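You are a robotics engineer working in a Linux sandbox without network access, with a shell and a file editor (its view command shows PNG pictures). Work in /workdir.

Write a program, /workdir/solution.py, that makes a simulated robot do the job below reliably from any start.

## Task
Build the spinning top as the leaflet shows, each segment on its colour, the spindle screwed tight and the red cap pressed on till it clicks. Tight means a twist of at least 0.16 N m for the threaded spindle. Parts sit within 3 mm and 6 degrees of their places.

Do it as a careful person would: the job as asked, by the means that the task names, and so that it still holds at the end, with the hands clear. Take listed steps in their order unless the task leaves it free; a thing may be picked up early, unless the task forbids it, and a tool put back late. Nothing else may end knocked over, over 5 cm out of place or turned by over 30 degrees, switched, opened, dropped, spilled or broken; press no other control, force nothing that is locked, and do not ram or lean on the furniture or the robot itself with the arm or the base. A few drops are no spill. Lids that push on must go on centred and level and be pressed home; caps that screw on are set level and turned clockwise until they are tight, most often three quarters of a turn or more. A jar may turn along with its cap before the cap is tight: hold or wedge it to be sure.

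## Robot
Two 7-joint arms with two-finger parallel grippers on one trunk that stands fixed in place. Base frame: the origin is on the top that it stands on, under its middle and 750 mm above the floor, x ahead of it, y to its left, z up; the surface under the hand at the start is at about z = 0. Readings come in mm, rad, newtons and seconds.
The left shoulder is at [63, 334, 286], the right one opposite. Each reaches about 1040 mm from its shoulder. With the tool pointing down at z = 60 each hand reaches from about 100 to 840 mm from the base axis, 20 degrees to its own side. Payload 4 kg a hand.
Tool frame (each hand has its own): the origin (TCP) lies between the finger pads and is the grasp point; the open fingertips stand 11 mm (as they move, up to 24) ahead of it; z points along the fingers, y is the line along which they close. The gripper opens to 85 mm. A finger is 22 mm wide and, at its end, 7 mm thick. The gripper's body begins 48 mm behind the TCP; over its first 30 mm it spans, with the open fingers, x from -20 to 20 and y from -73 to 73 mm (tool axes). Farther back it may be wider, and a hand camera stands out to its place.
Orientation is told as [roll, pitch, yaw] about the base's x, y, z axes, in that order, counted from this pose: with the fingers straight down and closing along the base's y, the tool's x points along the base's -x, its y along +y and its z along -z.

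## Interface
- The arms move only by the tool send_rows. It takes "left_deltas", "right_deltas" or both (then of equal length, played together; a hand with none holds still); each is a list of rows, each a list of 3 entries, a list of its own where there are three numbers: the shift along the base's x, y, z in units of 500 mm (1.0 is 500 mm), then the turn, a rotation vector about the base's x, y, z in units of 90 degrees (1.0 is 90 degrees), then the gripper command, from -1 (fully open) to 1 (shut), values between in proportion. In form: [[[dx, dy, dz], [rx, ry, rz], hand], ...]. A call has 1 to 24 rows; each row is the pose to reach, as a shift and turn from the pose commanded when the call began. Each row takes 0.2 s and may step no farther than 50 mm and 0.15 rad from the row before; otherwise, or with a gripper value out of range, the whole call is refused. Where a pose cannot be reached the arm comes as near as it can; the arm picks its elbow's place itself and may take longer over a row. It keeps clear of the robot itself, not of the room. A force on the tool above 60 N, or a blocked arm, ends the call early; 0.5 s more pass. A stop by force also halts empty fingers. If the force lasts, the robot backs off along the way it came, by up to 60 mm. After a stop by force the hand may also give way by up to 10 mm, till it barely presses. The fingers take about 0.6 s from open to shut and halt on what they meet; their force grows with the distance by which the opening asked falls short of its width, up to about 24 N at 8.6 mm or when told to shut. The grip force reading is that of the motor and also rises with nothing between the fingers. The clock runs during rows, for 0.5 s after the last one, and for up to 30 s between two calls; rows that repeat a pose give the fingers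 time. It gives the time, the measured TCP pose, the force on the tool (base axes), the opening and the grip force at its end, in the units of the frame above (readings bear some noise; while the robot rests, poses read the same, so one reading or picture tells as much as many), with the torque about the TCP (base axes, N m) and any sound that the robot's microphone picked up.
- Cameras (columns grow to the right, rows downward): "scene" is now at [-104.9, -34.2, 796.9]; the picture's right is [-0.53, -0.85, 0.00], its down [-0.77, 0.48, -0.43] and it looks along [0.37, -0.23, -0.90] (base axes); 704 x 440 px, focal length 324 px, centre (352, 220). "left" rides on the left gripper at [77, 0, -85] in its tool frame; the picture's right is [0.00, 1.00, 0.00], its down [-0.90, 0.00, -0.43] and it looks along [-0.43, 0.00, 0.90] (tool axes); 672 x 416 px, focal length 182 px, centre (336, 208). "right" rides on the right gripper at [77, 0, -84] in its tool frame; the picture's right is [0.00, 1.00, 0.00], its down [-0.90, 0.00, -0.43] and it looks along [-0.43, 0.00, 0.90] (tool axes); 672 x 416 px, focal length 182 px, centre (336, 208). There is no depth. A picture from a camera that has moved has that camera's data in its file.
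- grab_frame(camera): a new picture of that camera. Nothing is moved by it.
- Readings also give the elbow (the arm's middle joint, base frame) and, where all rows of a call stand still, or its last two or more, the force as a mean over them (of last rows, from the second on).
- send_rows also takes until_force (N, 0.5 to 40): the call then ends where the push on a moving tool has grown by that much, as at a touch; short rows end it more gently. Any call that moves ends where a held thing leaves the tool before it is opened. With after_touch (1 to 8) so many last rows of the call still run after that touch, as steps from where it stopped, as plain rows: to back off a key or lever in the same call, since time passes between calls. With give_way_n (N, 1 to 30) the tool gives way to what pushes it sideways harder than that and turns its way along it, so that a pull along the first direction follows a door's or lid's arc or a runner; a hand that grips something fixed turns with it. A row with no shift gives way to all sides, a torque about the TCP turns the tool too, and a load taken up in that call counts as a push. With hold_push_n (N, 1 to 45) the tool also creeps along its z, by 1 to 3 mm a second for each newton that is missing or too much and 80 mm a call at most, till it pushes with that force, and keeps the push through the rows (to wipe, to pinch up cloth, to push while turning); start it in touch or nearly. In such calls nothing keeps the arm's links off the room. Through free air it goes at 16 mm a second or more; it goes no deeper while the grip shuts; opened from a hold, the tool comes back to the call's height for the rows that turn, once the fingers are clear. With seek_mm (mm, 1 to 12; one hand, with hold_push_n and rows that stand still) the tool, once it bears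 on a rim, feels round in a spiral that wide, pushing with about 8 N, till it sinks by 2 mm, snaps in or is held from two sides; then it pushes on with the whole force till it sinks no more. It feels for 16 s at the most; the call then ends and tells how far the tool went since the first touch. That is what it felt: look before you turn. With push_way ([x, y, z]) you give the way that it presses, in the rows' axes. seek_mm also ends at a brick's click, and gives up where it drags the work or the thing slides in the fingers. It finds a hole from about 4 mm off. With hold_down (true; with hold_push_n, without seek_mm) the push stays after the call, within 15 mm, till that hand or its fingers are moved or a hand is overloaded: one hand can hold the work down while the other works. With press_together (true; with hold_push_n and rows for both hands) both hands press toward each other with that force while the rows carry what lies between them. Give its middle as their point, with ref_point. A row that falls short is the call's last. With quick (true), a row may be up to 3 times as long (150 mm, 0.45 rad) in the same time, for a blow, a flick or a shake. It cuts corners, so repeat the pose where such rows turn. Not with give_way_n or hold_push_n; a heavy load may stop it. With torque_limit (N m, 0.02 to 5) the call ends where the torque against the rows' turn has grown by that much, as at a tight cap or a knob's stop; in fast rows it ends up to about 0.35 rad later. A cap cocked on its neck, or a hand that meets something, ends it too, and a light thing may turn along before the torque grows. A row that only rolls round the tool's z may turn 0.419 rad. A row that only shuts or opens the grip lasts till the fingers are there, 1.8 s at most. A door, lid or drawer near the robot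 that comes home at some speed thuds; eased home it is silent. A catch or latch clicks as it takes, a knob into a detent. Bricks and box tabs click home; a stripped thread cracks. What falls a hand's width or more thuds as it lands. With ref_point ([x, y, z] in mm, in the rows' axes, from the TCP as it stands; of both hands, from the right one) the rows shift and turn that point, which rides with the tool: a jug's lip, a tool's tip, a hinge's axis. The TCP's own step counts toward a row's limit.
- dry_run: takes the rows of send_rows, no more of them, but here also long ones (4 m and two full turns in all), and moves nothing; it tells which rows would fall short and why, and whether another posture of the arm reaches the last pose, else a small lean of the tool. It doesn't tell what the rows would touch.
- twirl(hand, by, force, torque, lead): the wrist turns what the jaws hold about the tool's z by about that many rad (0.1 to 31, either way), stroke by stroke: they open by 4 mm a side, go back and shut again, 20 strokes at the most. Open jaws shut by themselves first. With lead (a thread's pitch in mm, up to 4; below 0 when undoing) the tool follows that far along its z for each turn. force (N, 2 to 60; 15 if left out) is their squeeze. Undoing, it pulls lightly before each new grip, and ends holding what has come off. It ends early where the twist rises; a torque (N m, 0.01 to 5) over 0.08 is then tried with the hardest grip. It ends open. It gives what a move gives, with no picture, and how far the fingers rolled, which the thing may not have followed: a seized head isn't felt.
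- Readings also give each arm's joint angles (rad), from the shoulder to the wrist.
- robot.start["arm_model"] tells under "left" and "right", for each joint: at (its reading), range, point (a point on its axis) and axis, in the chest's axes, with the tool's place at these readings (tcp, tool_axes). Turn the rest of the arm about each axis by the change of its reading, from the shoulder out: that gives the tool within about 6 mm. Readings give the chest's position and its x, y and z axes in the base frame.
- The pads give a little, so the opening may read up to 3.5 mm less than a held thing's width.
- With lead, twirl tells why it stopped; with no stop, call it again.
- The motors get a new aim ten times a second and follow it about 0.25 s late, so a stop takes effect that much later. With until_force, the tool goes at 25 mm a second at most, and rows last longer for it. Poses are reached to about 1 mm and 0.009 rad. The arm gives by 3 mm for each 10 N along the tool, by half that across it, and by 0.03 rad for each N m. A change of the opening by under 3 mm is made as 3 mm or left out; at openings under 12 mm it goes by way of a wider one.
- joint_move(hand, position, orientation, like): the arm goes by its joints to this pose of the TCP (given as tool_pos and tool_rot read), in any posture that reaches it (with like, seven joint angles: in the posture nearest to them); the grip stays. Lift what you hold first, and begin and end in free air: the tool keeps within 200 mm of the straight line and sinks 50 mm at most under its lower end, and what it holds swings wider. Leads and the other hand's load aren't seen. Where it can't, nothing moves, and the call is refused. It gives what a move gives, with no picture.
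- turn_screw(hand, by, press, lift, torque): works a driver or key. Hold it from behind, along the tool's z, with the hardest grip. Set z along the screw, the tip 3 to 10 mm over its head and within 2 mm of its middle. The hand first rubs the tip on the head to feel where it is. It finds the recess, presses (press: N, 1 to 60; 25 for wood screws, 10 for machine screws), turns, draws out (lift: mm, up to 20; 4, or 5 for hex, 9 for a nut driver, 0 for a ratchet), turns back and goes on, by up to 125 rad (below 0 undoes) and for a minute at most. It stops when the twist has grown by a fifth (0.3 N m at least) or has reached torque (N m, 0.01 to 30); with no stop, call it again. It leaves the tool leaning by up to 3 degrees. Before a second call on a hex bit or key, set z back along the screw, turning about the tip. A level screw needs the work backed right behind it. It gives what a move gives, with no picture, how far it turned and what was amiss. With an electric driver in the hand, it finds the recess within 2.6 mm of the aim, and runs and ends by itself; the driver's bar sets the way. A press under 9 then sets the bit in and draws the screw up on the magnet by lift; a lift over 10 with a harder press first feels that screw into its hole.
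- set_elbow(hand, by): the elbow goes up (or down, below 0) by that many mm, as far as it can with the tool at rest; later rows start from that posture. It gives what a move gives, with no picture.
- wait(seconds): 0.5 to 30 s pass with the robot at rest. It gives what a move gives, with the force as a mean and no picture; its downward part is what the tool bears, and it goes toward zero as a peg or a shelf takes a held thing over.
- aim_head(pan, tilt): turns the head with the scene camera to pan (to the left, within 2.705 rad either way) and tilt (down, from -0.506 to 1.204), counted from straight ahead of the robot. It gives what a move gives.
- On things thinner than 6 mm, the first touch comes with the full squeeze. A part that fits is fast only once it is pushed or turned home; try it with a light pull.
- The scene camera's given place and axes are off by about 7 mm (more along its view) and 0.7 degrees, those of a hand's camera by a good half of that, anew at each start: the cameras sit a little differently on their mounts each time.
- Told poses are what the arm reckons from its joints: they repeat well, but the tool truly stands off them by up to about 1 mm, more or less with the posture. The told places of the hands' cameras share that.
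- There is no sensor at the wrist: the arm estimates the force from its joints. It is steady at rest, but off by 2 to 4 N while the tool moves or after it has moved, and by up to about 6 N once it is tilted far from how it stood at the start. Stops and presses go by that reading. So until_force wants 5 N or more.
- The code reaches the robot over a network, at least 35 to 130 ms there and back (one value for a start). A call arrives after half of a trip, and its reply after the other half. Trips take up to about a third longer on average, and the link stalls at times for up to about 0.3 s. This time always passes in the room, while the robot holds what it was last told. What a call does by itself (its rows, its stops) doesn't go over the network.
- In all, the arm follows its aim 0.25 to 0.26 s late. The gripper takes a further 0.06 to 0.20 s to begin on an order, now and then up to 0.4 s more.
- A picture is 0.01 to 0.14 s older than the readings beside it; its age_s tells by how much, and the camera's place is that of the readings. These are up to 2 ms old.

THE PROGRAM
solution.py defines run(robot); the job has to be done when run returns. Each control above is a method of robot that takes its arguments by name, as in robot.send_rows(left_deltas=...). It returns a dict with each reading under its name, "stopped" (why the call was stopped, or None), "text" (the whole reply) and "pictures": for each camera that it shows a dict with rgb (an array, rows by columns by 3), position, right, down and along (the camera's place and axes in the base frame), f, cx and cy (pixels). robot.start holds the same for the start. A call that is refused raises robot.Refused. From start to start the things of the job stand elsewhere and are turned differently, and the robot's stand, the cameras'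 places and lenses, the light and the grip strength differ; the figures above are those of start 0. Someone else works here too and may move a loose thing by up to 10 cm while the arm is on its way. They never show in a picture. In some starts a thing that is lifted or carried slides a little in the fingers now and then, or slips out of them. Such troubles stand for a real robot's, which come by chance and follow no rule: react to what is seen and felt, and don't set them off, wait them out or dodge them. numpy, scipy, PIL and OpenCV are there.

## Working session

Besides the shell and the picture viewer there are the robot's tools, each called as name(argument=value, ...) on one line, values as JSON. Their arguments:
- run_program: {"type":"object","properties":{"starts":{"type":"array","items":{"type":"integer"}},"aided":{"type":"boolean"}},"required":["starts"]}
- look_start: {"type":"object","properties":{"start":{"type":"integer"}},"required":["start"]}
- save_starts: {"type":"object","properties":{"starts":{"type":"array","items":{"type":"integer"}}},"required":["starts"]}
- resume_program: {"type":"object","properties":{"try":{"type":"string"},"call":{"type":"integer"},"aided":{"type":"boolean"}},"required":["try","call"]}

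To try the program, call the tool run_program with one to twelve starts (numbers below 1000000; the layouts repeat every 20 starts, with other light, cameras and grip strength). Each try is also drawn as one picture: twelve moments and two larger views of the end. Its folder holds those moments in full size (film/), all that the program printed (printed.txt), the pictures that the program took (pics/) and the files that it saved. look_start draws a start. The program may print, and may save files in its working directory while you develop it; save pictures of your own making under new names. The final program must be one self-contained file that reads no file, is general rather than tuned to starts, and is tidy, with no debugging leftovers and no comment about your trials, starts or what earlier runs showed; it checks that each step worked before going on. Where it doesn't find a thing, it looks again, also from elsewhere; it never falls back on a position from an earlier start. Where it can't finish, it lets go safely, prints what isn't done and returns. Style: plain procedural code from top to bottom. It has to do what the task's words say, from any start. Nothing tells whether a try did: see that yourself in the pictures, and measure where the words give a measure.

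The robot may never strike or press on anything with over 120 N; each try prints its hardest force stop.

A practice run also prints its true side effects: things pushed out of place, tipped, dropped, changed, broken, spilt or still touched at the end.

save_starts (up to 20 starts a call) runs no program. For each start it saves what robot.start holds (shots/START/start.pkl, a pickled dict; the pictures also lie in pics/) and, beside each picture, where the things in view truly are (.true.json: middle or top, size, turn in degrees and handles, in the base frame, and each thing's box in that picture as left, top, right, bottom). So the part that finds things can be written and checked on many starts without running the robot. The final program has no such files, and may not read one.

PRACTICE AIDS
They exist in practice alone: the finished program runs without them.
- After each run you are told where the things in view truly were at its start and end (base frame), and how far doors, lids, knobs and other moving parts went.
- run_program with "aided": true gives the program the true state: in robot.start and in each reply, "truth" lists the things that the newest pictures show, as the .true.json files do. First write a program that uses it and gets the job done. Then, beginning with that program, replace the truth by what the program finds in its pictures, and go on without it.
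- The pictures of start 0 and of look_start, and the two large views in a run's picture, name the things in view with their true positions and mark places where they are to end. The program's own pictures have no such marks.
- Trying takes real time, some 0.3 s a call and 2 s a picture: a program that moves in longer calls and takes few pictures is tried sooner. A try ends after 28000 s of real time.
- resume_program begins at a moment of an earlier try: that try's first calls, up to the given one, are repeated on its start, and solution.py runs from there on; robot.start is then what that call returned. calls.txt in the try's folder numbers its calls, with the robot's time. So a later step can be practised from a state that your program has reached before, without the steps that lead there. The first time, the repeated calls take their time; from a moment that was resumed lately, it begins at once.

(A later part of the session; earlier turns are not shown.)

```bash
cd /workdir; cat src/e_job.py | tail -n +331
```

```text
    """Lines a held part up just over the post, or a segment just over the rim."""
    pose = pose_of(seat @ np.linalg.inv(held))
    follow(hand, steps_between(pose_now(hand), near(hand, np.r_[pose[:2], pose_now(hand)[2], pose[3:]])))
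    pose = raised(pose, 20 if name in SEGMENTS else round(job["top"] + 8 - SEAT_Z[name]))
    if lower(hand, pose[2], 5.0, 8.0) or lower(hand, pose[2], 5.0, 8.0):
        trim(hand, pose)


def slide_down(hand, name, seat):
    """Lowers a held part into its seat. Where it stops early, it feels for the post or aims a little differently."""
    for outward in (0.0, -1.0, 1.0):
        view = look(hand)
        held = check_hold(view)
        body = body_seen(view, name, held) if name in ORDER[:5] else job["body"][hand]
        aim = body @ np.linalg.inv(job["body"][hand]) @ seat @ frame((outward * (name in SEGMENTS), 0, 0))
        aim_at(hand, name, held, aim)
        log("  over", (tool_frame(hand) @ held - aim)[:3, 3], job["reading"]["clock"])  # DEV
        for feel in (False, False) + (True, False) * (name not in SEGMENTS):
            if feel:
                send(hand, [row(hand)] * 2, hold_push_n=8.0, seek_mm=3.0)
                log("  seek", job["reading"]["stopped"])  # DEV
            else:
                lower(hand, tool_frame(hand)[2, 3] - underside(hand, held) + LANDING_Z[name] - 3, 3.0, 7.0)
            log("  down", (tool_frame(hand) @ held)[:3, 3], force_on(hand), job["reading"]["stopped"] and job["reading"]["stopped"][25:70], opening_of(hand), job["reading"]["clock"])  # DEV
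            if underside(hand, held) < LANDING_Z[name] + (1.4 if name == "spindle" else 3.0):
                return
        shift(hand, UP * round(job["top"] + HOVER - underside(hand, held)))
    raise Setback("the %s does not go down into its seat" % name)


def put_on(hand, name, held):
    """Carries a held part to the top and leaves it in its seat; a well centred spindle stays in the grip."""
    seat = bring_over(hand, name, held)
    job["heard"] = ""
    slide_down(hand, name, seat)
    if name == "cap":
        lower(hand, tool_frame(hand)[2, 3] - 6, 1.0, 13.0)
        log("  press", pose_now(hand), force_on(hand), job["heard"])  # DEV
    centred = abs(job["holding"][2][0, 3]) < 1.0
    lose_track(name)
    if not (name == "spindle" and centred):
        let_go(hand)


def reach_for_spindle(hand, z):
    """Brings the open fingers round the nut of the spindle that stands on the post."""
    place = frame(UP * z) @ job["body"][hand]
    pose = grasp_pose("spindle", place, 0, 0)
    held = np.linalg.inv(pose_frame(pose)) @ place
    set_grip(hand, GRIP["spindle"][0] + SPARE)
    aim_at(hand, "spindle", held, bring_over(hand, "spindle", held))
    if not any(lower(hand, pose[2], 4.0, 8.0) for _ in range(2)):
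        raise Setback("the fingers met something over the spindle")


def screw_tight(hand, z):
    """Turns the spindle clockwise, down from a height, until the twist has twice risen to the mark."""
    heading, left, stops = pose_now(hand)[3], z - SEAT_Z["spindle"], 0
    tight = np.r_[grasp_pose("spindle", frame(UP * SEAT_Z["spindle"]) @ job["body"][hand], 0, 0)[:3], heading, 0]
    log("  start", pose_now(hand), job["reading"][hand + "_joint angles"])  # DEV
    for _ in range(12):
        if job["grip"][hand] < 1:
            now, start = pose_now(hand), raised(tight, max(left, 0.0) + 1)
            follow(hand, steps_between(now, np.r_[start[:3], now[3] + wrap(heading - now[3] - 1.3) + 1.3, 0]))
            trim(hand, start)
        reading = call("twirl", hand=hand, by=31.0, force=20.0, torque=TWIST, lead=THREAD_PITCH)
        job["grip"][hand] = 1 - 2 * opening_of(hand) / 85
        left -= reading["fingers rolled"] * THREAD_PITCH / (2 * PI)
        stops += "torque asked" in str(reading["stopped"]) and left < 1.5
        look(hand)  # DEV
        log("  twirl", reading["stopped"], round(reading["fingers rolled"], 1), pose_now(hand), reading[hand + "_joint angles"], [(t["yaw"], t["centre"][2]) for t in job["truth"] or () if "spindle" in t["name"] or "body" in t["name"]])  # DEV
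        if opening_of(hand) < GRIP["spindle"][0] - 6:
            raise Setback("the spindle's nut is not between the fingers")
        if stops == 2:
            return
    raise Setback("the spindle does not come tight")


def press_home(hand):
    """Presses the cap down with the fingertips, harder each time, unless it has clicked."""
    on_top = SEAT_Z["cap"] + height_of("cap") + fingertip(0)
    for push in (20.0, 35.0):
        if "snap" in job["heard"]:
            return
        shift(hand, UP * max(0.0, on_top + 12 - tool_frame(hand)[2, 3]))
        set_grip(hand, 0.0)
        trim(hand, np.r_[job["body"][hand][:2, 3], on_top + 10, pose_now(hand)[3], 0])
        lower(hand, on_top - 0.35 * push - 2, 1.0, push)
        log("  tips", pose_now(hand)[2] - on_top, force_on(hand), job["heard"])  # DEV
    if "snap" not in job["heard"]:
        raise Setback("the cap does not click")


def height_on_top(views, name):
    """The height at which the views show a part on the top; None unless its outline and colour are at its seat."""
    seat, travel_left = seat_frames(views[0]["camera"], name)[0], LANDING_Z[name] - SEAT_Z[name]
    spread = (1, 1, travel_left / 2, 0, 0, 0.02 * has_heading(name, seat))
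    fits = [fit_part(views, name, frame(UP * z) @ seat, spread) for z in {SEAT_Z[name], LANDING_Z[name]}]
    place, quality = max(fits, key=lambda f: f[1])
    for view in views: keep("after", view, name, place)  # DEV
    log("  after", (place - seat)[:3, 3], round(quality, 2), true_place(name, middle_of(name, place)))  # DEV
    if name in ("ballast", "lid"):
        return place[2, 3] if quality > 0.55 else None
    pieces = [apply(place, piece) for piece in SHAPE[name]]
    inside = [coloured_like(view, name)[paint(view, pieces) > paint(view, view["fingers"])] for view in views]
    log("  colour", np.concatenate(inside).mean().round(2))  # DEV
    return place[2, 3] if quality > 0.3 and np.concatenate(inside).mean() > 0.55 else None


def find_on_top(name):
    """Looks whether a part sits on the top; returns the hand that looked and the part's height."""
    for hand in handiest(job["body"]["scene"]):
        views = views_round(hand, job["body"][hand], job["top"] + 44)
        if views:
            return hand, height_on_top(views, name)
    return None, None


def locate(name):
    """Looks afresh for a part on the mat, from more places if need be."""
    for hand in HANDS:
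        park(hand)
    job["sightings"] = [(min(share, 0.55), n, place) for share, n, place in job["sightings"]]
    notice(look("scene"))
    search([name])
    if name not in job["things"]:
        job["mistakes"] = []
        raise Setback("the %s is not to be seen" % name)


def fetch(name):
    """Takes a part, by way of the table if need be, and puts it on the top; returns the hand that did."""
    locate(name)
    for _ in range(6):
        if name in job["unsure"]:
            inspect(name)
        hand, held, release = take(name)
        tip_over(hand, name, release)  # DEV
        if release is None:
            put_on(hand, name, held)
            return hand
        put_aside(hand, name, held, release)
    raise Setback("the %s could not be taken the right way" % name)


def mount_part(name):
    """Puts a part on the top unless it is there, fastens it, and checks that it is in its seat."""
    hand, z = find_on_top(name) if name in job["unsure"] and name not in job["things"] else (None, None)
    if z is None:
        hand, z = fetch(name), LANDING_Z[name]
    elif name == "spindle":
        reach_for_spindle(hand, z)
    if name == "spindle":
        screw_tight(hand, z)
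    if name == "cap":
        press_home(hand)
    shift(hand, UP * max(10.0, job["top"] + 50 - tool_frame(hand)[2, 3]))
    z = height_on_top([look(hand)], name)
    if z is None or z > SEAT_Z[name] + 4:
        raise Setback("the %s is not seen in its seat" % name)
    job["loose"].remove(name)
    settle()


def withdraw():
    """Sets down what is held, and takes the hands away."""
    if job["holding"]:
        hand, name, held = job["holding"]
        shift(hand, UP * max(20.0, safe_height(hand) - 30 - underside(hand, held)))
        put_aside(hand, name, held, pose_now(hand)[4])
    log("  away", [pose_now(h) for h in job["away"]], job["reading"]["clock"])  # DEV
    for hand in sorted(job["away"]):
        if job["grip"][hand] > 0.99:
            set_grip(hand, opening_of(hand) + SPARE)
        shift(hand, UP * max(0.0, safe_height(hand) - tool_frame(hand)[2, 3]))
        park(hand)
    look("scene"); log("  rests", [(t["name"][-8:], t["centre"], t["yaw"], t["tilt"]) for t in job["truth"] or () if any(("segment" if n in SEGMENTS else n) in t["name"] for n in job["loose"][:1])])  # DEV


def safe_height(hand):
    """The height from which a hand can move off to any side."""
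    near_top = np.linalg.norm((tool_frame(hand) - job["body"][hand])[:2, 3]) < 130
    return job["top"] + 45 if near_top else 100.0


def persist(tries, step, *arguments, then=None):
    """Tries a step until it works; after each setback it does what then names."""
    for _ in range(tries):
        try:
            step(*arguments)
            return True
        except Setback as setback:
            print("Setback:", setback)
            log("SETBACK", setback, job["reading"]["clock"])  # DEV
            job["failed"] += [job.pop("attempt")] if "attempt" in job else []
            if then and not persist(3, then):
                break
    return False


def begin(robot):
    job.clear()
    job.update({"robot": robot, "reading": robot.start, "arm model": robot.start["arm_model"], "heard": "",
                "top": POST_Z, "away": set(HANDS), "grip": dict.fromkeys(HANDS, -1.0), "holding": None,
                "jaw middle": {hand: np.array([0.0, 0.15]) for hand in HANDS},
                "loose": list(ORDER), "things": {}, "mistakes": [], "unsure": set(), "failed": []})
    job["tool in camera"] = {hand: np.linalg.inv(told_frame(robot.start["pictures"][hand])) @ tool_frame(hand)
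                             for hand in HANDS}


DROP_RATE = 0.0  # DEV
def mishap(hand, rows, options):  # DEV
    if not (DROP_RATE and job["holding"]) or "hold_push_n" in options or job["holding"][1] in job.setdefault("hooked", set()): return rows  # DEV
    dice = job.setdefault("dice", np.random.default_rng(int(abs(job["robot"].start["pictures"]["scene"]["position"][0]) * 100) + DROP_SEED))  # DEV
    steps = np.linalg.norm(np.diff([[0, 0, 0]] + [r[0] for r in rows], axis=0), axis=1) * 500  # DEV
    hits = np.flatnonzero(dice.random(len(rows)) < DROP_RATE * steps / 100)  # DEV
    if not len(hits): return rows  # DEV
    job["hooked"].add(job["holding"][1]); wide = 1 - 2 * (opening_of(hand) + 8) / 85  # DEV
    rows = [[r[0], r[1], r[2] if i < hits[0] else wide] for i, r in enumerate((rows + rows[-1:] * 2)[:min(hits[0] + 3, 24)])]  # DEV
    call("send_rows", **{hand + "_deltas": rows}); log("  HOOK", job["holding"][1], (pose_now(hand)[:3] - job["body"][hand][:3, 3]).round())  # DEV
    return [row(hand)]  # DEV
DROP_SEED = 0  # DEV
TIP = ()  # DEV
def tip_over(hand, name, release):  # DEV
    if name not in TIP or release is not None or name in job.setdefault("tipped", set()): return  # DEV
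    dice = job.setdefault("dice", np.random.default_rng(int(abs(job["robot"].start["pictures"]["scene"]["position"][0]) * 100) + DROP_SEED))  # DEV
    job["tipped"].add(name); shift(hand, UP * 45)  # DEV
    for _ in range(20):  # DEV
        around = dice.uniform(0, 2 * PI); turn = np.array([np.cos(around), np.sin(around), 0]) * 1.1  # DEV
        rows = [row(hand, (0, 0, 0), turn * k / 10) for k in range(1, 11)]  # DEV
        end = nudge(tool_frame(hand), np.r_[0, 0, 0, turn]); balls = hand_balls(40); pts = apply(end, balls[:, :3])  # DEV
        if (np.minimum(np.minimum(gap_to_room(pts, (name,)), gap_to_robot(pts, MAST)), pts[:, 2]) - balls[:, 3]).min() > 15 and "short" not in job["robot"].dry_run(**{hand + "_deltas": rows})["text"]: break  # DEV
    else: return  # DEV
    call("send_rows", **{hand + "_deltas": rows}); call("send_rows", **{hand + "_deltas": [[[0, 0, 0], [0, 0, 0], -0.2]]}); log("  TIP", name, turn)  # DEV
    send(hand, [row(hand, (0, 0, 0), -turn * k / 10) for k in range(1, 11)])  # DEV


def log(*words):  # DEV
    with open("log.txt", "a") as file: print(*words, file=file)  # DEV


def true_thing(name, near):  # DEV
    things = [t for t in job.get("truth") or () if ("segment" if name in SEGMENTS else name) in t["name"]]  # DEV
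    return min(things, key=lambda t: np.linalg.norm(t["centre"] - near), default=None)  # DEV


def true_place(name, near):  # DEV
    t = true_thing(name, near)  # DEV
    return ("TRUE", t["centre"], t["yaw"], t["tilt"]) if t else ""  # DEV


def true_in_hand(view, name, held):  # DEV
    points = np.vstack(SHAPE[name]); middle = apply(view["tool"] @ held, (points.min(0) + points.max(0)) / 2)  # DEV
    t = true_thing(name, middle)  # DEV
    return ("TRUE", ((t["centre"] - middle) @ view["tool"][:3, :3]).round(1).tolist(), t["tilt"], round(float(np.degrees(wrap(np.radians(t["yaw"]) - bearing((view["tool"] @ held)[:3, 0])))), 1)) if t else ""  # DEV


def keep(tag, view, name, place):  # DEV
    import pickle  # DEV
    job["kept"] = job.get("kept", 0) + 1  # DEV
    pickle.dump(({k: (v.astype(np.uint8) if k == "rgb" else v) for k, v in view.items() if k not in ("colours", "hidden", "screen")}, name, place, {k: v for k, v in job.items() if k in ("body", "mat", "leaflet", "top", "truth")}), open("k%02d_%s_%s.pkl" % (job["kept"], name, tag), "wb"))  # DEV


def let_go_here():
    """Lowers what is still held until it rests on something, and opens the fingers."""
    hand = job["holding"][0]
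    lower(hand, 20.0, 4.0)
    let_go(hand)


def run(robot):
    begin(robot)
    np.set_printoptions(precision=2, suppress=True, linewidth=200)  # DEV
    if persist(3, survey):
        for name in ORDER:
            if not persist(12, mount_part, name, then=withdraw):
                break
        if not persist(2, withdraw) and job["holding"]:
            persist(1, let_go_here)
            persist(2, withdraw)
    print("Not done: " + ", ".join(job["loose"]) if job["loose"] else "The top is built.")
```

```bash
cd /workdir; cat src/b_vision.py
```

```text
# ---------------------------------------------------------------- pictures

# Hue ranges in the plane of log(R/G), log(B/G), with the mat's colour at the origin.
HUES = {"red": (-11, 22), "orange": (-48, -11), "yellow": (-95, -48), "green": (-155, -110), "blue": (85, 150)}
# Weights of R, G and B under which a thing is brighter than what lies round it.
CONTRAST = {"red": (0.3, -1, 0), "orange": (0.3, 0, -1), "yellow": (0.6, 0, -0.75), "blue": (-1, 0, 0.3),
            "green": (-0.7, 0.4, -0.7), "grey": (0.8, -1.6, 1.0), "white": (0.5, -0.8, 0.3)}


def told_frame(picture):
    return frame(picture["position"], np.stack([picture[k] for k in ("right", "down", "along")], 1))


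def view_of(picture, camera):
    """A picture with its camera's frame and the robot's pose at that moment."""
    told = told_frame(picture)
    view = {"rgb": picture["rgb"].astype(np.float32), "told": told, "f": picture["f"], "camera": camera,
            "centre": np.array([picture["cx"], picture["cy"]]) - 0.5,
            "arms": [c for hand in HANDS if hand != camera for c in arm_capsules(hand)], "fingers": []}
    if camera in HANDS:
        view["tool"] = told @ job["tool in camera"][camera]
        view["arms"] += arm_capsules(camera)[:2]
        half = job["reading"][camera + "_grip_width"] / 2
        tip = fingertip(2 * half)
        for s in (-1, 1):
            pad = box((-11, 11), (s * half, s * (half + 8)), (tip - 38, tip))
            link = box((-14, 14), (s * (half + 4), s * (half + 24)), (tip - 60, tip - 36))
            root = box((-20, 20), (s * 8, s * 73), (-78, -70))
            view["fingers"] += [pad, np.vstack([link, box((-8, 8), (s * (half + 10),), (tip - 12,))]),
                                np.vstack([link, root])]
        view["fingers"] = [apply(view["tool"], p) for p in view["fingers"] + [box((-15, 15), (-38, 38), (-48, -78))]]
    return mounted(view, job["mount"][camera])


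def mounted(view, mount):
    """The view with its camera's mounting error put right."""
    return dict(view, eye=view["told"] @ frame(mount[:3], turn_by(mount[3:6])))


def project(view, points):
    local = (np.asarray(points, float) - view["eye"][:3, 3]) @ view["eye"][:3, :3]
    return view["centre"] + view["f"] * local[..., :2] / np.maximum(local[..., 2:], 5.0)


def on_plane(view, pixels, z):
    """Where the pixels' rays meet the level plane at z; far away for rays that do not."""
    flat = (np.asarray(pixels, float) - view["centre"]) / view["f"]
    rays = np.concatenate([flat, np.ones_like(flat[..., :1])], -1) @ view["eye"][:3, :3].T
    eye = view["eye"][:3, 3]
    return eye + rays * (z - eye[2]) / np.minimum(rays[..., 2:], -1e-3)


def sample(image, pixels, blend=cv2.INTER_LINEAR):
    pixels = pixels.astype(np.float32)
    return cv2.remap(image, pixels[..., 0], pixels[..., 1], blend, borderMode=cv2.BORDER_CONSTANT)


def paint(view, pieces, size=None, corner=(0, 0)):
    """A mask of convex pieces, of the whole picture or of a window."""
    mask = np.zeros(size or view["rgb"].shape[:2], np.uint8)
    for piece in pieces:
        pixels = np.clip(project(view, piece) - corner, -20000, 20000)
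        cv2.fillConvexPoly(mask, cv2.convexHull(np.round(pixels * 8).astype(np.int32)), 1, shift=3)
    return mask


def capsule_points(view, capsule):
    """Points on the part of a capsule that lies before the camera."""
    a, b, radius = capsule
    eye = view["eye"]
    ball = np.vstack([ring(radius, 0, 12), ring(radius, 0, 12)[:, ::-1], ring(radius, 0, 12)[:, (0, 2, 1)]])
    points = (np.linspace(a, b, 8)[:, None] + ball).reshape(-1, 3)
    return points[(points - eye[:3, 3]) @ eye[:3, 2] > 20]


def colours(view):
    """Masks of the colours in a view, all judged against the mat's own colour."""
    if "colours" in view:
        return view["colours"]
    logs = np.log(cv2.GaussianBlur(view["rgb"], (0, 0), 0.8) + 6)
    rows, columns = np.mgrid[:logs.shape[0]:4, :logs.shape[1]:4]
    spots, some = on_plane(view, np.stack([columns, rows], -1), 0.0), logs[::4, ::4]
    some = some[(np.hypot(spots[..., 0] - 250, spots[..., 1]) < 750) & (some[..., 1] > np.log(45))]
    tint = some[:, (0, 2)] - some[:, 1:2]
    greenness = -tint.sum(1)
    centre = np.median(tint[abs(greenness - np.percentile(greenness, 85)) < 0.03], axis=0)
    for _ in range(3):
        mat = np.linalg.norm(tint - centre, axis=1) < 0.06
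        centre = np.median(tint[mat], axis=0)
    light = logs.mean(-1) - np.median(some[mat].mean(1))
    a, b = logs[..., 0] - logs[..., 1] - centre[0], logs[..., 2] - logs[..., 1] - centre[1]
    hue, strength = np.degrees(np.arctan2(b, a)), np.hypot(a, b)
    masks = {name: (hue > low) & (hue <= high) & (light > -1.7) & (strength > (0.22 if name == "green" else 0.36))
             for name, (low, high) in HUES.items()}
    a, b = cv2.GaussianBlur(a, (0, 0), 0.8), cv2.GaussianBlur(b, (0, 0), 0.8)
    plain = (a > -0.03) & (b > 0) & (a + b > 0.125) & (np.hypot(a, b) < 0.36)
    masks["strength"] = strength
    coloured = cv2.dilate(np.uint8(np.any([masks[name] for name in HUES], axis=0)), np.ones((9, 9), np.uint8))
    masks["grey"] = plain & (light > -1.2) & (coloured == 0)
    masks["mat"] = (np.hypot(a, b) < 0.085) & (light > -0.9)
    weight = cv2.GaussianBlur(masks["mat"].astype(np.float32), (0, 0), 20) + 1e-3
    masks["light"] = light - cv2.GaussianBlur(light * masks["mat"], (0, 0), 20) / weight
    view["colours"] = masks
    return masks


def coloured_like(view, name):
    masks = colours(view)
    return masks["red"] | masks["orange"] if name in ("sleeve", "cap") else masks[COLOUR[name]]


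def blobs(mask, least=6):
    """The pixels (column, row) of each patch of a mask."""
    mask = cv2.morphologyEx(mask.astype(np.uint8), cv2.MORPH_CLOSE, np.ones((3, 3), np.uint8))
    count, labels, stats, _ = cv2.connectedComponentsWithStats(mask)
    found = []
    for label in range(1, count):
        left, top, width, height, area = stats[label]
        if area >= least:
            found.append(np.argwhere(labels[top:top + height, left:left + width] == label)[:, ::-1] + (left, top))
    return found


def hidden(view, with_body=True):
    """A mask of what the robot, the leaflet and the stand cover."""
    pieces = [capsule_points(view, capsule) for capsule in view["arms"] + MAST]
    pieces = [piece for piece in pieces if len(piece) > 2] + view["fingers"]
    if "leaflet" in job:
        pieces.append(leaflet_corners(job["leaflet"]))
    if with_body and view["camera"] in job["body"]:
        stand = [box((-58, 58), (-58, 58), (0, 8)), lathe((55, 8), (58, 90), corners=6), lathe((14, 90), (14, job["top"]))]
        pieces += [apply(job["body"][view["camera"]], piece) for piece in stand]
    return paint(view, pieces) > 0


# ---------------------------------------------------------------- finding things

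def find_mat(view):
    """The mat's extent: least x, greatest x, least y, greatest y."""
    xs, ys = np.arange(-400.0, 1000, 10), np.arange(-1100.0, 1100, 10)
    grid = np.stack(np.meshgrid(xs, ys, [0.0], indexing="ij"), -1)[:, :, 0]
    mat = sample(colours(view)["mat"].astype(np.uint8), project(view, grid), cv2.INTER_NEAREST)
    cells = max(blobs(cv2.morphologyEx(mat, cv2.MORPH_OPEN, np.ones((3, 3), np.uint8))), key=len)
    return np.r_[np.percentile(xs[cells[:, 1]], (0.3, 99.7)), np.percentile(ys[cells[:, 0]], (0.3, 99.7))]


def find_leaflet(view):
    """x, y and yaw of the leaflet: its face is bright and plain within its outline."""
    masks = colours(view)
    seen = ~paint(view, [p for p in (capsule_points(view, c) for c in view["arms"]) if len(p) > 2]).astype(bool)
    paper = np.clip(masks["light"], -0.3, 0.4) + 0.4 * masks["grey"] - 0.2 * masks["mat"]
    layers = np.dstack([paper * seen, seen]).astype(np.float32)
    corners = leaflet_corners((0, 0, 0))
    inside, outside = [], []
    for i, count in enumerate((16, 12, 8, 12)):
        a, b = corners[i], corners[(i + 1) % 4]
        inward = corners[(i + 2) % 4] - b
        inward /= np.linalg.norm(inward)
        edge = a + np.linspace(0.04, 0.96, count)[:, None] * (b - a)
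        inside.append(edge + 5 * inward)
        outside.append(edge - 7 * inward)
    rims = np.vstack(inside + outside)
    best = np.array([520.0, 0.0, 0.0])
    for spans, steps in (((260, 480, 0.6), (8, 12, 0.05)), ((10, 14, 0.06), (2, 2, 0.01))):
        xs, ys, yaws = [c + np.arange(-s, s + d / 2, d) for c, s, d in zip(best, spans, steps)]
        shifts = np.stack(np.meshgrid(xs, ys, [0.0]), -1).reshape(-1, 3)
        top = -np.inf
        for yaw in yaws:
            values = sample(layers, project(view, shifts[:, None] + rims @ turn_z(yaw).T))
            within, without = np.split(values, 2, axis=1)
            score = ((within[..., 0] - without[..., 0]) * within[..., 1] * without[..., 1]).mean(1)
            if score.max() > top:
                top, best = score.max(), np.r_[shifts[score.argmax(), :2], yaw]
    return best if top > 0.15 else None


def find_body(view):
    """The body's frame from its three colour patches; its x points to the red one."""
    free = ~hidden(view, with_body=False)
    spots = [[on_plane(view, blob.mean(0), FLOOR_Z) for blob in blobs(colours(view)[colour] & free)]
             for colour in SEGMENTS]
    best, least = None, 9.0
    for trio in ((r, y, b) for r in spots[0] for y in spots[1] if np.linalg.norm(r - y) < 80 for b in spots[2]):
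        centre = np.mean(trio, axis=0)
        spokes = np.array([turn_z(-i * 2 * PI / 3) @ (spot - centre) for i, spot in enumerate(trio)])
        yaw = bearing(spokes.mean(0))
        misfit = np.linalg.norm(spokes - turn_z(yaw) @ (33.0, 0, 0), axis=1).max()
        if misfit < least:
            best, least = frame(centre * (1, 1, 0), turn_z(yaw)), misfit
    return best


def searchable(view, spots, near, within):
    """Whether spots lie on the mat, close enough to the camera, and near a given point."""
    low_x, high_x, low_y, high_y = job["mat"]
    x, y, eye = spots[..., 0], spots[..., 1], view["eye"][:3, 3]
    reach = np.inf if view["camera"] == "scene" or near is not None else min(1.6 * eye[2], 480.0)
    good = (low_x < x) & (x < high_x) & (low_y < y) & (y < high_y) & (np.hypot(x - eye[0], y - eye[1]) < reach)
    local = (spots - np.r_[job["leaflet"][:2], 0]) @ turn_z(job["leaflet"][2])
    good &= (local[..., 0] < 5 - LEAFLET_DEPTH / 2) | (abs(local[..., 1]) > LEAFLET_WIDTH / 2 + 10)
    return good if near is None else good & (np.hypot(x - near[0], y - near[1]) < within)


def find_lid(view, near, within):
    """Where the clear lid may stand, told by its boss: a pale ring round a dark hole."""
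    limits = job["mat"] if near is None else np.repeat(near[:2], 2) + np.array([-1, 1, -1, 1]) * (within + 30)
    grid = np.stack(np.meshgrid(np.arange(*limits[:2], 1.5), np.arange(*limits[2:], 1.5), [36.0]), -1)[:, :, 0]
    pixels, light = project(view, grid), np.clip(colours(view)["light"], -1, 0.6)
    free = (sample(np.uint8(~view["hidden"]), pixels, cv2.INTER_NEAREST) > 0) & searchable(view, grid, near, within)
    plan = sample(light, pixels)
    x, y = np.meshgrid(np.arange(-16, 17) * 1.5, np.arange(-16, 17) * 1.5)

    def sectors(inner, outer, count):
        band = (np.hypot(x, y) >= inner) & (np.hypot(x, y) <= outer)
        kernels = [np.float32(band & (np.floor(np.arctan2(y, x) / (2 * PI) % 1 * count) == k)) for k in range(count)]
        return np.sort([cv2.filter2D(plan, -1, kernel / kernel.sum()) for kernel in kernels], axis=0)

    boss = sectors(7, 11, 6)[:3].mean(0)
    shade = 0.0 if near is None else 0.3
    score = np.minimum(boss - sectors(0, 3, 1)[0], boss - sectors(17, 22, 6)[2] + shade) * free
    found = []
    for i, j in np.argwhere((score > 0.11) & (score == cv2.dilate(score, np.ones((15, 15), np.uint8)))):
        shades = sample(light, project(view, grid[i, j] + ring(13.3, 0, 72))[None])[0]
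        yaw = np.angle(shades @ np.exp(6j * np.arange(72) * 2 * PI / 72)) / 6
        found.append((min(0.3 + 1.3 * score[i, j], 0.95), frame(grid[i, j] * (1, 1, 0), turn_z(yaw))))
    return sorted(found, key=lambda f: -f[0])


def match_blob(view, name, blob, covered):
    """For each way to rest, the frame in which a part covers a blob best, as (share of overlap, frame)."""
    pieces, centre = SHAPE[name], blob.mean(0)
    spot = on_plane(view, centre, np.vstack(pieces)[:, 2].mean())
    reach = int(np.abs(project(view, spot + box((-50, 50), (-50, 50), (-20, 50))) - centre).max().clip(0, 200)) + 4
    corner, size = np.round(centre).astype(int) - reach, (2 * reach, 2 * reach)
    window = cv2.warpAffine(np.uint8(~covered), np.float32([[1, 0, -corner[0]], [0, 1, -corner[1]]]), size)
    shown = np.zeros(size, np.uint8)
    if name in ("ballast", "sleeve", "cap"):
        cv2.fillConvexPoly(shown, cv2.convexHull((blob - corner).astype(np.int32)), 1)
    else:
        within = blob[(np.abs(blob - corner - reach + 0.5) < reach).all(1)] - corner
        shown[within[:, 1], within[:, 0]] = 1
    shown &= window
    if not shown.any():
        return []
    centre = np.argwhere(shown).mean(0)[::-1] + corner

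    def overlap(yaw, rest):
        place = resting(name, 0, 0, yaw, rest)
        height = apply(place, np.vstack(pieces)).mean(0)
        place[:2, 3] = (on_plane(view, centre, height[2]) - height)[:2]
        for _ in range(3):
            drawn = paint(view, [apply(place, piece) for piece in pieces], size, corner)
            moments = cv2.moments(drawn & window, True)
            if not moments["m00"]:
                return 0.0, place
            at = np.array([moments["m10"], moments["m01"]]) / moments["m00"] + corner
            place[:2, 3] += (on_plane(view, centre, height[2]) - on_plane(view, at, height[2]))[:2]
        share = (drawn & shown).sum() / ((drawn & window) | shown).sum() - 0.06 * (rest != RESTS[name][0])
        return share * min(1.0, 0.4 + 0.8 * moments["m00"] / drawn.sum()), place

    matches, any_rest = [], name in ("spindle", "sleeve") or name in job["unsure"]
    for rest in RESTS[name] if any_rest else RESTS[name][:1]:
        yaws = np.arange(0, 2 * PI, 0.2) if rest[0] or name in SEGMENTS else [0.0]
        yaw = max(yaws, key=lambda y: overlap(y, rest)[0])
        matches.append(max((overlap(yaw + d, rest) for d in (0, -0.05, 0.05, -0.1, 0.1)), key=lambda m: m[0]))
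    return matches


def find_part(view, name, near=None, within=150.0):
    """Where a loose part may rest on the mat, as (share of overlap, frame), the best first."""
    if "hidden" not in view:
        view["hidden"] = hidden(view)
    if name == "lid":
        return find_lid(view, near, within)
    masks, covered, pieces, found = colours(view), view["hidden"], SHAPE[name], []
    for blob in blobs(coloured_like(view, name) & ~covered):
        if COLOUR[name] in HUES:
            strength = masks["strength"][blob[:, 1], blob[:, 0]]
            blob = blob[strength > 0.45 * np.percentile(strength, 80)]
        spot = on_plane(view, blob.mean(0), np.vstack(pieces)[:, 2].mean())
        if not searchable(view, spot, near, within):
            continue
        area = paint(view, [apply(resting(name, spot[0], spot[1], 0, RESTS[name][0]), p) for p in pieces]).sum()
        if area < 20 or not 0.2 < len(blob) / area < 2.2 or masks[COLOUR[name]][blob[:, 1], blob[:, 0]].mean() < 0.4:
            continue
        trust = 1 - 0.5 * (name == "ballast") * (masks["light"][blob[:, 1], blob[:, 0]] > 0.3).mean()
        found += [(trust * share, place) for share, place in match_blob(view, name, blob, covered) if trust * share > 0.35]
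    return sorted(found, key=lambda f: -f[0])


# ---------------------------------------------------------------- fitting outlines

def edge_samples(view, features):
    """Points along the visible outlines of features, each (points, colour weights, kind).

    A "solid" hides the outlines of the other solids and is brighter than its ground. So is a "face",
    which shows from one side only, and a "patch", which need not be convex. A "brink" may also be a
    step in shade either way, "metal" is a solid with such brinks, and a "line" is a thin bright one.
    """
    pixels = [project(view, points).astype(np.float32) for points, _, _ in features]
    loops = [np.arange(len(p)) if f[2] == "patch" else cv2.convexHull(p, returnPoints=False)[:, 0]
             for p, f in zip(pixels, features)]
    if "screen" not in view:
        view["screen"] = cv2.dilate(paint(view, view["fingers"]), np.ones((5, 5), np.uint8))
    samples, first = [], np.cumsum([0] + [len(p) for p in pixels])
    for k, (loop, (_, weights, kind)) in enumerate(zip(loops, features)):
        if kind == "face" and cv2.contourArea(pixels[k], True) > -12:
            continue
        corners = pixels[k][loop]
        sides = np.roll(corners, -1, 0) - corners
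        lengths = np.linalg.norm(sides, axis=1) + 1e-9
        ends = np.r_[0, np.cumsum(lengths)]
        run = np.arange(0, min(ends[-1], 2000), 1.5)
        i = np.searchsorted(ends, run, side="right") - 1
        share = (run - ends[i]) / lengths[i]
        spots = corners[i] + share[:, None] * sides[i]
        normals = sides[i, ::-1] * (1, -1) / lengths[i, None] * np.sign(cv2.contourArea(corners, True))
        keep = (lengths[i] < 8) | (np.minimum(share, 1 - share) * lengths[i] > 2)
        keep &= sample(1 - view["screen"], spots[None], cv2.INTER_NEAREST)[0] > 0
        for j, other in enumerate(features):
            if j != k and kind == other[2] in ("solid", "metal"):
                keep &= np.array([cv2.pointPolygonTest(pixels[j][loops[j]], (float(u), float(v)), True) < -1.5
                                  for u, v in spots])
        if keep.any():
            samples.append((first[k] + loop[i][keep], first[k] + np.roll(loop, -1)[i][keep], share[keep],
                            spots[keep], normals[keep], weights, kind))
    return samples


def seek_edges(view, spots, normals, weights, kind, reach):
    """The nearest strong edge across each spot: how far off it is, and whether there is one."""
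    steps = np.arange(-reach - 1.5, reach + 1.51, 0.25)
    across = spots[:, None] + steps[:, None] * normals[:, None]
    tangent = (normals[:, ::-1] * (1, -1))[:, None]
    profile = sum(sample(view["rgb"], across + k * tangent, cv2.INTER_CUBIC) for k in (-0.8, 0, 0.8)) / 3
    if kind == "line":
        response = (profile[:, 6:-6] - (profile[:, :-12] + profile[:, 12:]) / 2) @ weights
    else:
        step = profile[:, 3:-9] - profile[:, 9:-3]
        response = step @ weights
        if kind in ("brink", "metal"):
            response = np.hypot(step @ np.float32((0.3, 0.59, 0.11)), np.maximum(response, 0))
    peak, rows = response.argmax(1), np.arange(len(spots))
    inner = np.clip(peak, 1, response.shape[1] - 2)
    before, top, after = (response[rows, inner + d] for d in (-1, 0, 1))
    offset = steps[6 + inner] + 0.125 * np.clip((before - after) / np.minimum(before - 2 * top + after, -1e-6), -2, 2)
    return offset, (peak == inner) & (top > max(3.5, 0.25 * np.percentile(top, 75)))


def fit(model, spread, reaches=(5, 3, 2, 1.5, 1.5)):
    """Finds the change of a model's numbers that lays its outlines on the edges in its views.

    model(change) gives a list of (view, features); spread is how far each number is thought to be
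    off, 0 holding it. Each outline may also swell or shrink a little, as blur makes it.
    Returns the change and the share of the outlines that lies on an edge.
    """
    spread = np.asarray(spread, float)
    free, change = np.flatnonzero(spread), np.zeros(len(spread))

    def pixels(numbers):
        return np.vstack([project(view, points) for view, features in model(numbers) for points, _, _ in features])

    for reach in reaches:
        parts, start, total = [], 0, 0
        for view, features in model(change):
            for a, b, share, spots, normals, weights, kind in edge_samples(view, features):
                offset, good = seek_edges(view, spots, normals, np.array(weights, np.float32), kind, reach)
                edges, outline = spots + offset[:, None] * normals, np.full(len(good), len(parts))
                parts.append([v[good] for v in (start + a, start + b, share, edges, normals, outline)])
                total += len(good)
            start += sum(len(points) for points, _, _ in features)
        if sum(len(part[0]) for part in parts) < 12:
            return change, 0.0
        a, b, share, edges, normals, outline = (np.concatenate(v) for v in zip(*parts))

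        def misses(numbers):
            at = pixels(numbers)
            return ((at[a] + share[:, None] * (at[b] - at[a]) - edges) * normals).sum(1)

        miss = misses(change)
        slopes = [(misses(change + np.eye(len(spread))[k] * spread * 0.01) - miss) / 0.01 for k in free]
        slopes = np.stack(slopes + [0.25 * (outline == k) for k in range(len(parts))], 1)
        step, so_far = np.zeros(slopes.shape[1]), np.r_[change[free] / spread[free], np.zeros(len(parts))]
        for scale in (reach, reach / 2, reach / 3, reach / 4, reach / 4):
            weight = 1 / (1 + ((miss + slopes @ step) / scale) ** 2) ** 2
            step = -np.linalg.solve((slopes.T * weight) @ slopes + np.eye(len(step)), (slopes.T * weight) @ miss + so_far)
        change[free] += step[:len(free)] * spread[free]
    return change, (np.abs(miss + slopes @ step) < 0.7).sum() / total


def part_features(name, place):
    """The outlines that show where a part is."""
    weights, dark = CONTRAST[COLOUR[name]], (-0.4, -0.3, -0.3)
    if name == "lid":
        features = [(ring(14.2, 36, 6), weights, "brink"), (ring(5.3, 36), dark, "face")]
    elif name == "yellow" and not lies(place):
        features = [(level(SEGMENT_OUTLINE, 7.5), weights, "brink")]
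    elif name == "ballast" and not lies(place):
        features = [(ring(21.7, 5.8), weights, "solid"), (SHAPE[name][1], weights, "solid"), (ring(4.9, 25.7), dark, "face")]
    else:
        features = [(piece, weights, "metal" if name == "ballast" else "solid") for piece in SHAPE[name]]
        features += [(ring(5.2, 0.3)[::-1], dark, "face")] * int(shows_hole(name, place))
    return [(apply(place, points), weights, kind) for points, weights, kind in features]


def fit_part(views, name, place, spread, reaches=(5, 3, 2, 1.5, 1.5)):
    """Refines a part's frame; spread is for its shift and turn along the base's axes."""
    change, quality = fit(lambda c: [(view, part_features(name, nudge(place, c))) for view in views], spread, reaches)
    return nudge(place, change), quality


def hole_is_dark(view, place):
    """Whether a view shows a dark hole in the middle of a part's underside."""
    hole, brim = (np.median(sample(view["rgb"], project(view, apply(place, ring(r, 0)))[None])[0, :, 0]) for r in (3, 8))
    return hole < 0.7 * brim


def body_features(body, bare=SEGMENTS):
    """The body's rim and those of its patches that are still bare."""
    features = [(apply(body, ring(RIM_RADIUS, RIM_Z, 6)), (0.5, 0, 0.5), "line")]
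    weights = {"red": (1, -1, 0), "yellow": (0.5, 0.5, -1), "blue": (-1, 0, 1)}
    return features + [(apply(body, patch_points(i)), weights[colour], "patch")
                       for i, colour in enumerate(SEGMENTS) if colour in bare]


def fit_mount(views, body):
    """A hand camera's mounting error and the body's frame, from views of the body from several sides."""
    def model(change):
        features = body_features(nudge(body, change[6:]))
        return [(mounted(view, change[:6]), features) for view in views]

    change, quality = fit(model, (4, 4, 4, 0.01, 0.01, 0.01, 10, 10, 0.4, 0, 0, 0.1), (8, 5, 3, 2, 1.5, 1.5))
    return change[:6], nudge(body, change[6:]), quality


def body_seen(view, name, held):
    """The body's frame as it looks past a held part, which takes out the error of the arm's posture."""
    body, bare = job["body"][view["camera"]], SEGMENTS[max(0, ORDER.index(name) - 1):]
    view = {key: value for key, value in view.items() if key != "screen"}
    view["fingers"] = view["fingers"] + [apply(view["tool"] @ held, piece) for piece in SHAPE[name]]
    change, quality = fit(lambda c: [(view, body_features(nudge(body, c), bare))], (2, 2, 0, 0, 0, 0.04), (4, 3, 2, 1.5))
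    log("  body", change[:2].round(2), round(np.degrees(change[5]), 1), round(quality, 2))  # DEV
    return nudge(body, change) if quality > 0.7 else body


def has_moved(name, before, after, by):
    points = np.vstack(SHAPE[name])
    return np.linalg.norm(apply(before, points) - apply(after, points), axis=1).max() > by


def fit_held(view, name, held, way, start, spread, reaches=(4, 3, 2, 1.5)):
    """Refines a held part's frame in the tool by four numbers: shifts along x, y and a way, and a turn about z."""
    def moved(change):
        x, y, along, turn = start + change
        return nudge(held, np.r_[(x, y, 0) + along * way, 0, 0, turn])

    change, quality = fit(lambda c: [(view, part_features(name, view["tool"] @ moved(c)))], spread, reaches)
    return moved(change), quality


def find_slide(view, name, held):
    """A held part's frame in the tool: the one given, unless the view shows that it has slid or turned."""
    down, spins = -view["tool"][2, :3] * (1, 0, 1), name in SEGMENTS
    starts = [(0, 0, drop, 0) for drop in (0, 5, 10, 15, -5)]
    starts += [(0, 0, 0, turn) for turn in (-0.24, -0.12, 0.12, 0.24) if spins]
    _, as_before = fit_held(view, name, held, down, np.zeros(4), (0.3, 0.3, 0, 0.003 * spins), (2, 1.5))
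    fits = [fit_held(view, name, held, down, start, (0, 0.2, 4, 0.08 * spins)) for start in starts]
    slid, quality = max(fits, key=lambda f: f[1])
    job["slide log"] = "%.2f %.2f %s %s" % (as_before, quality, (slid - held)[:3, 3].round(1), np.degrees(Rotation.from_matrix(slid[:3, :3] @ held[:3, :3].T).as_rotvec()).round())  # DEV
    gain = quality - as_before
    return slid if gain > 0.05 and has_moved(name, held, slid, 2.5 if gain < 0.25 else 1.2) else held
```

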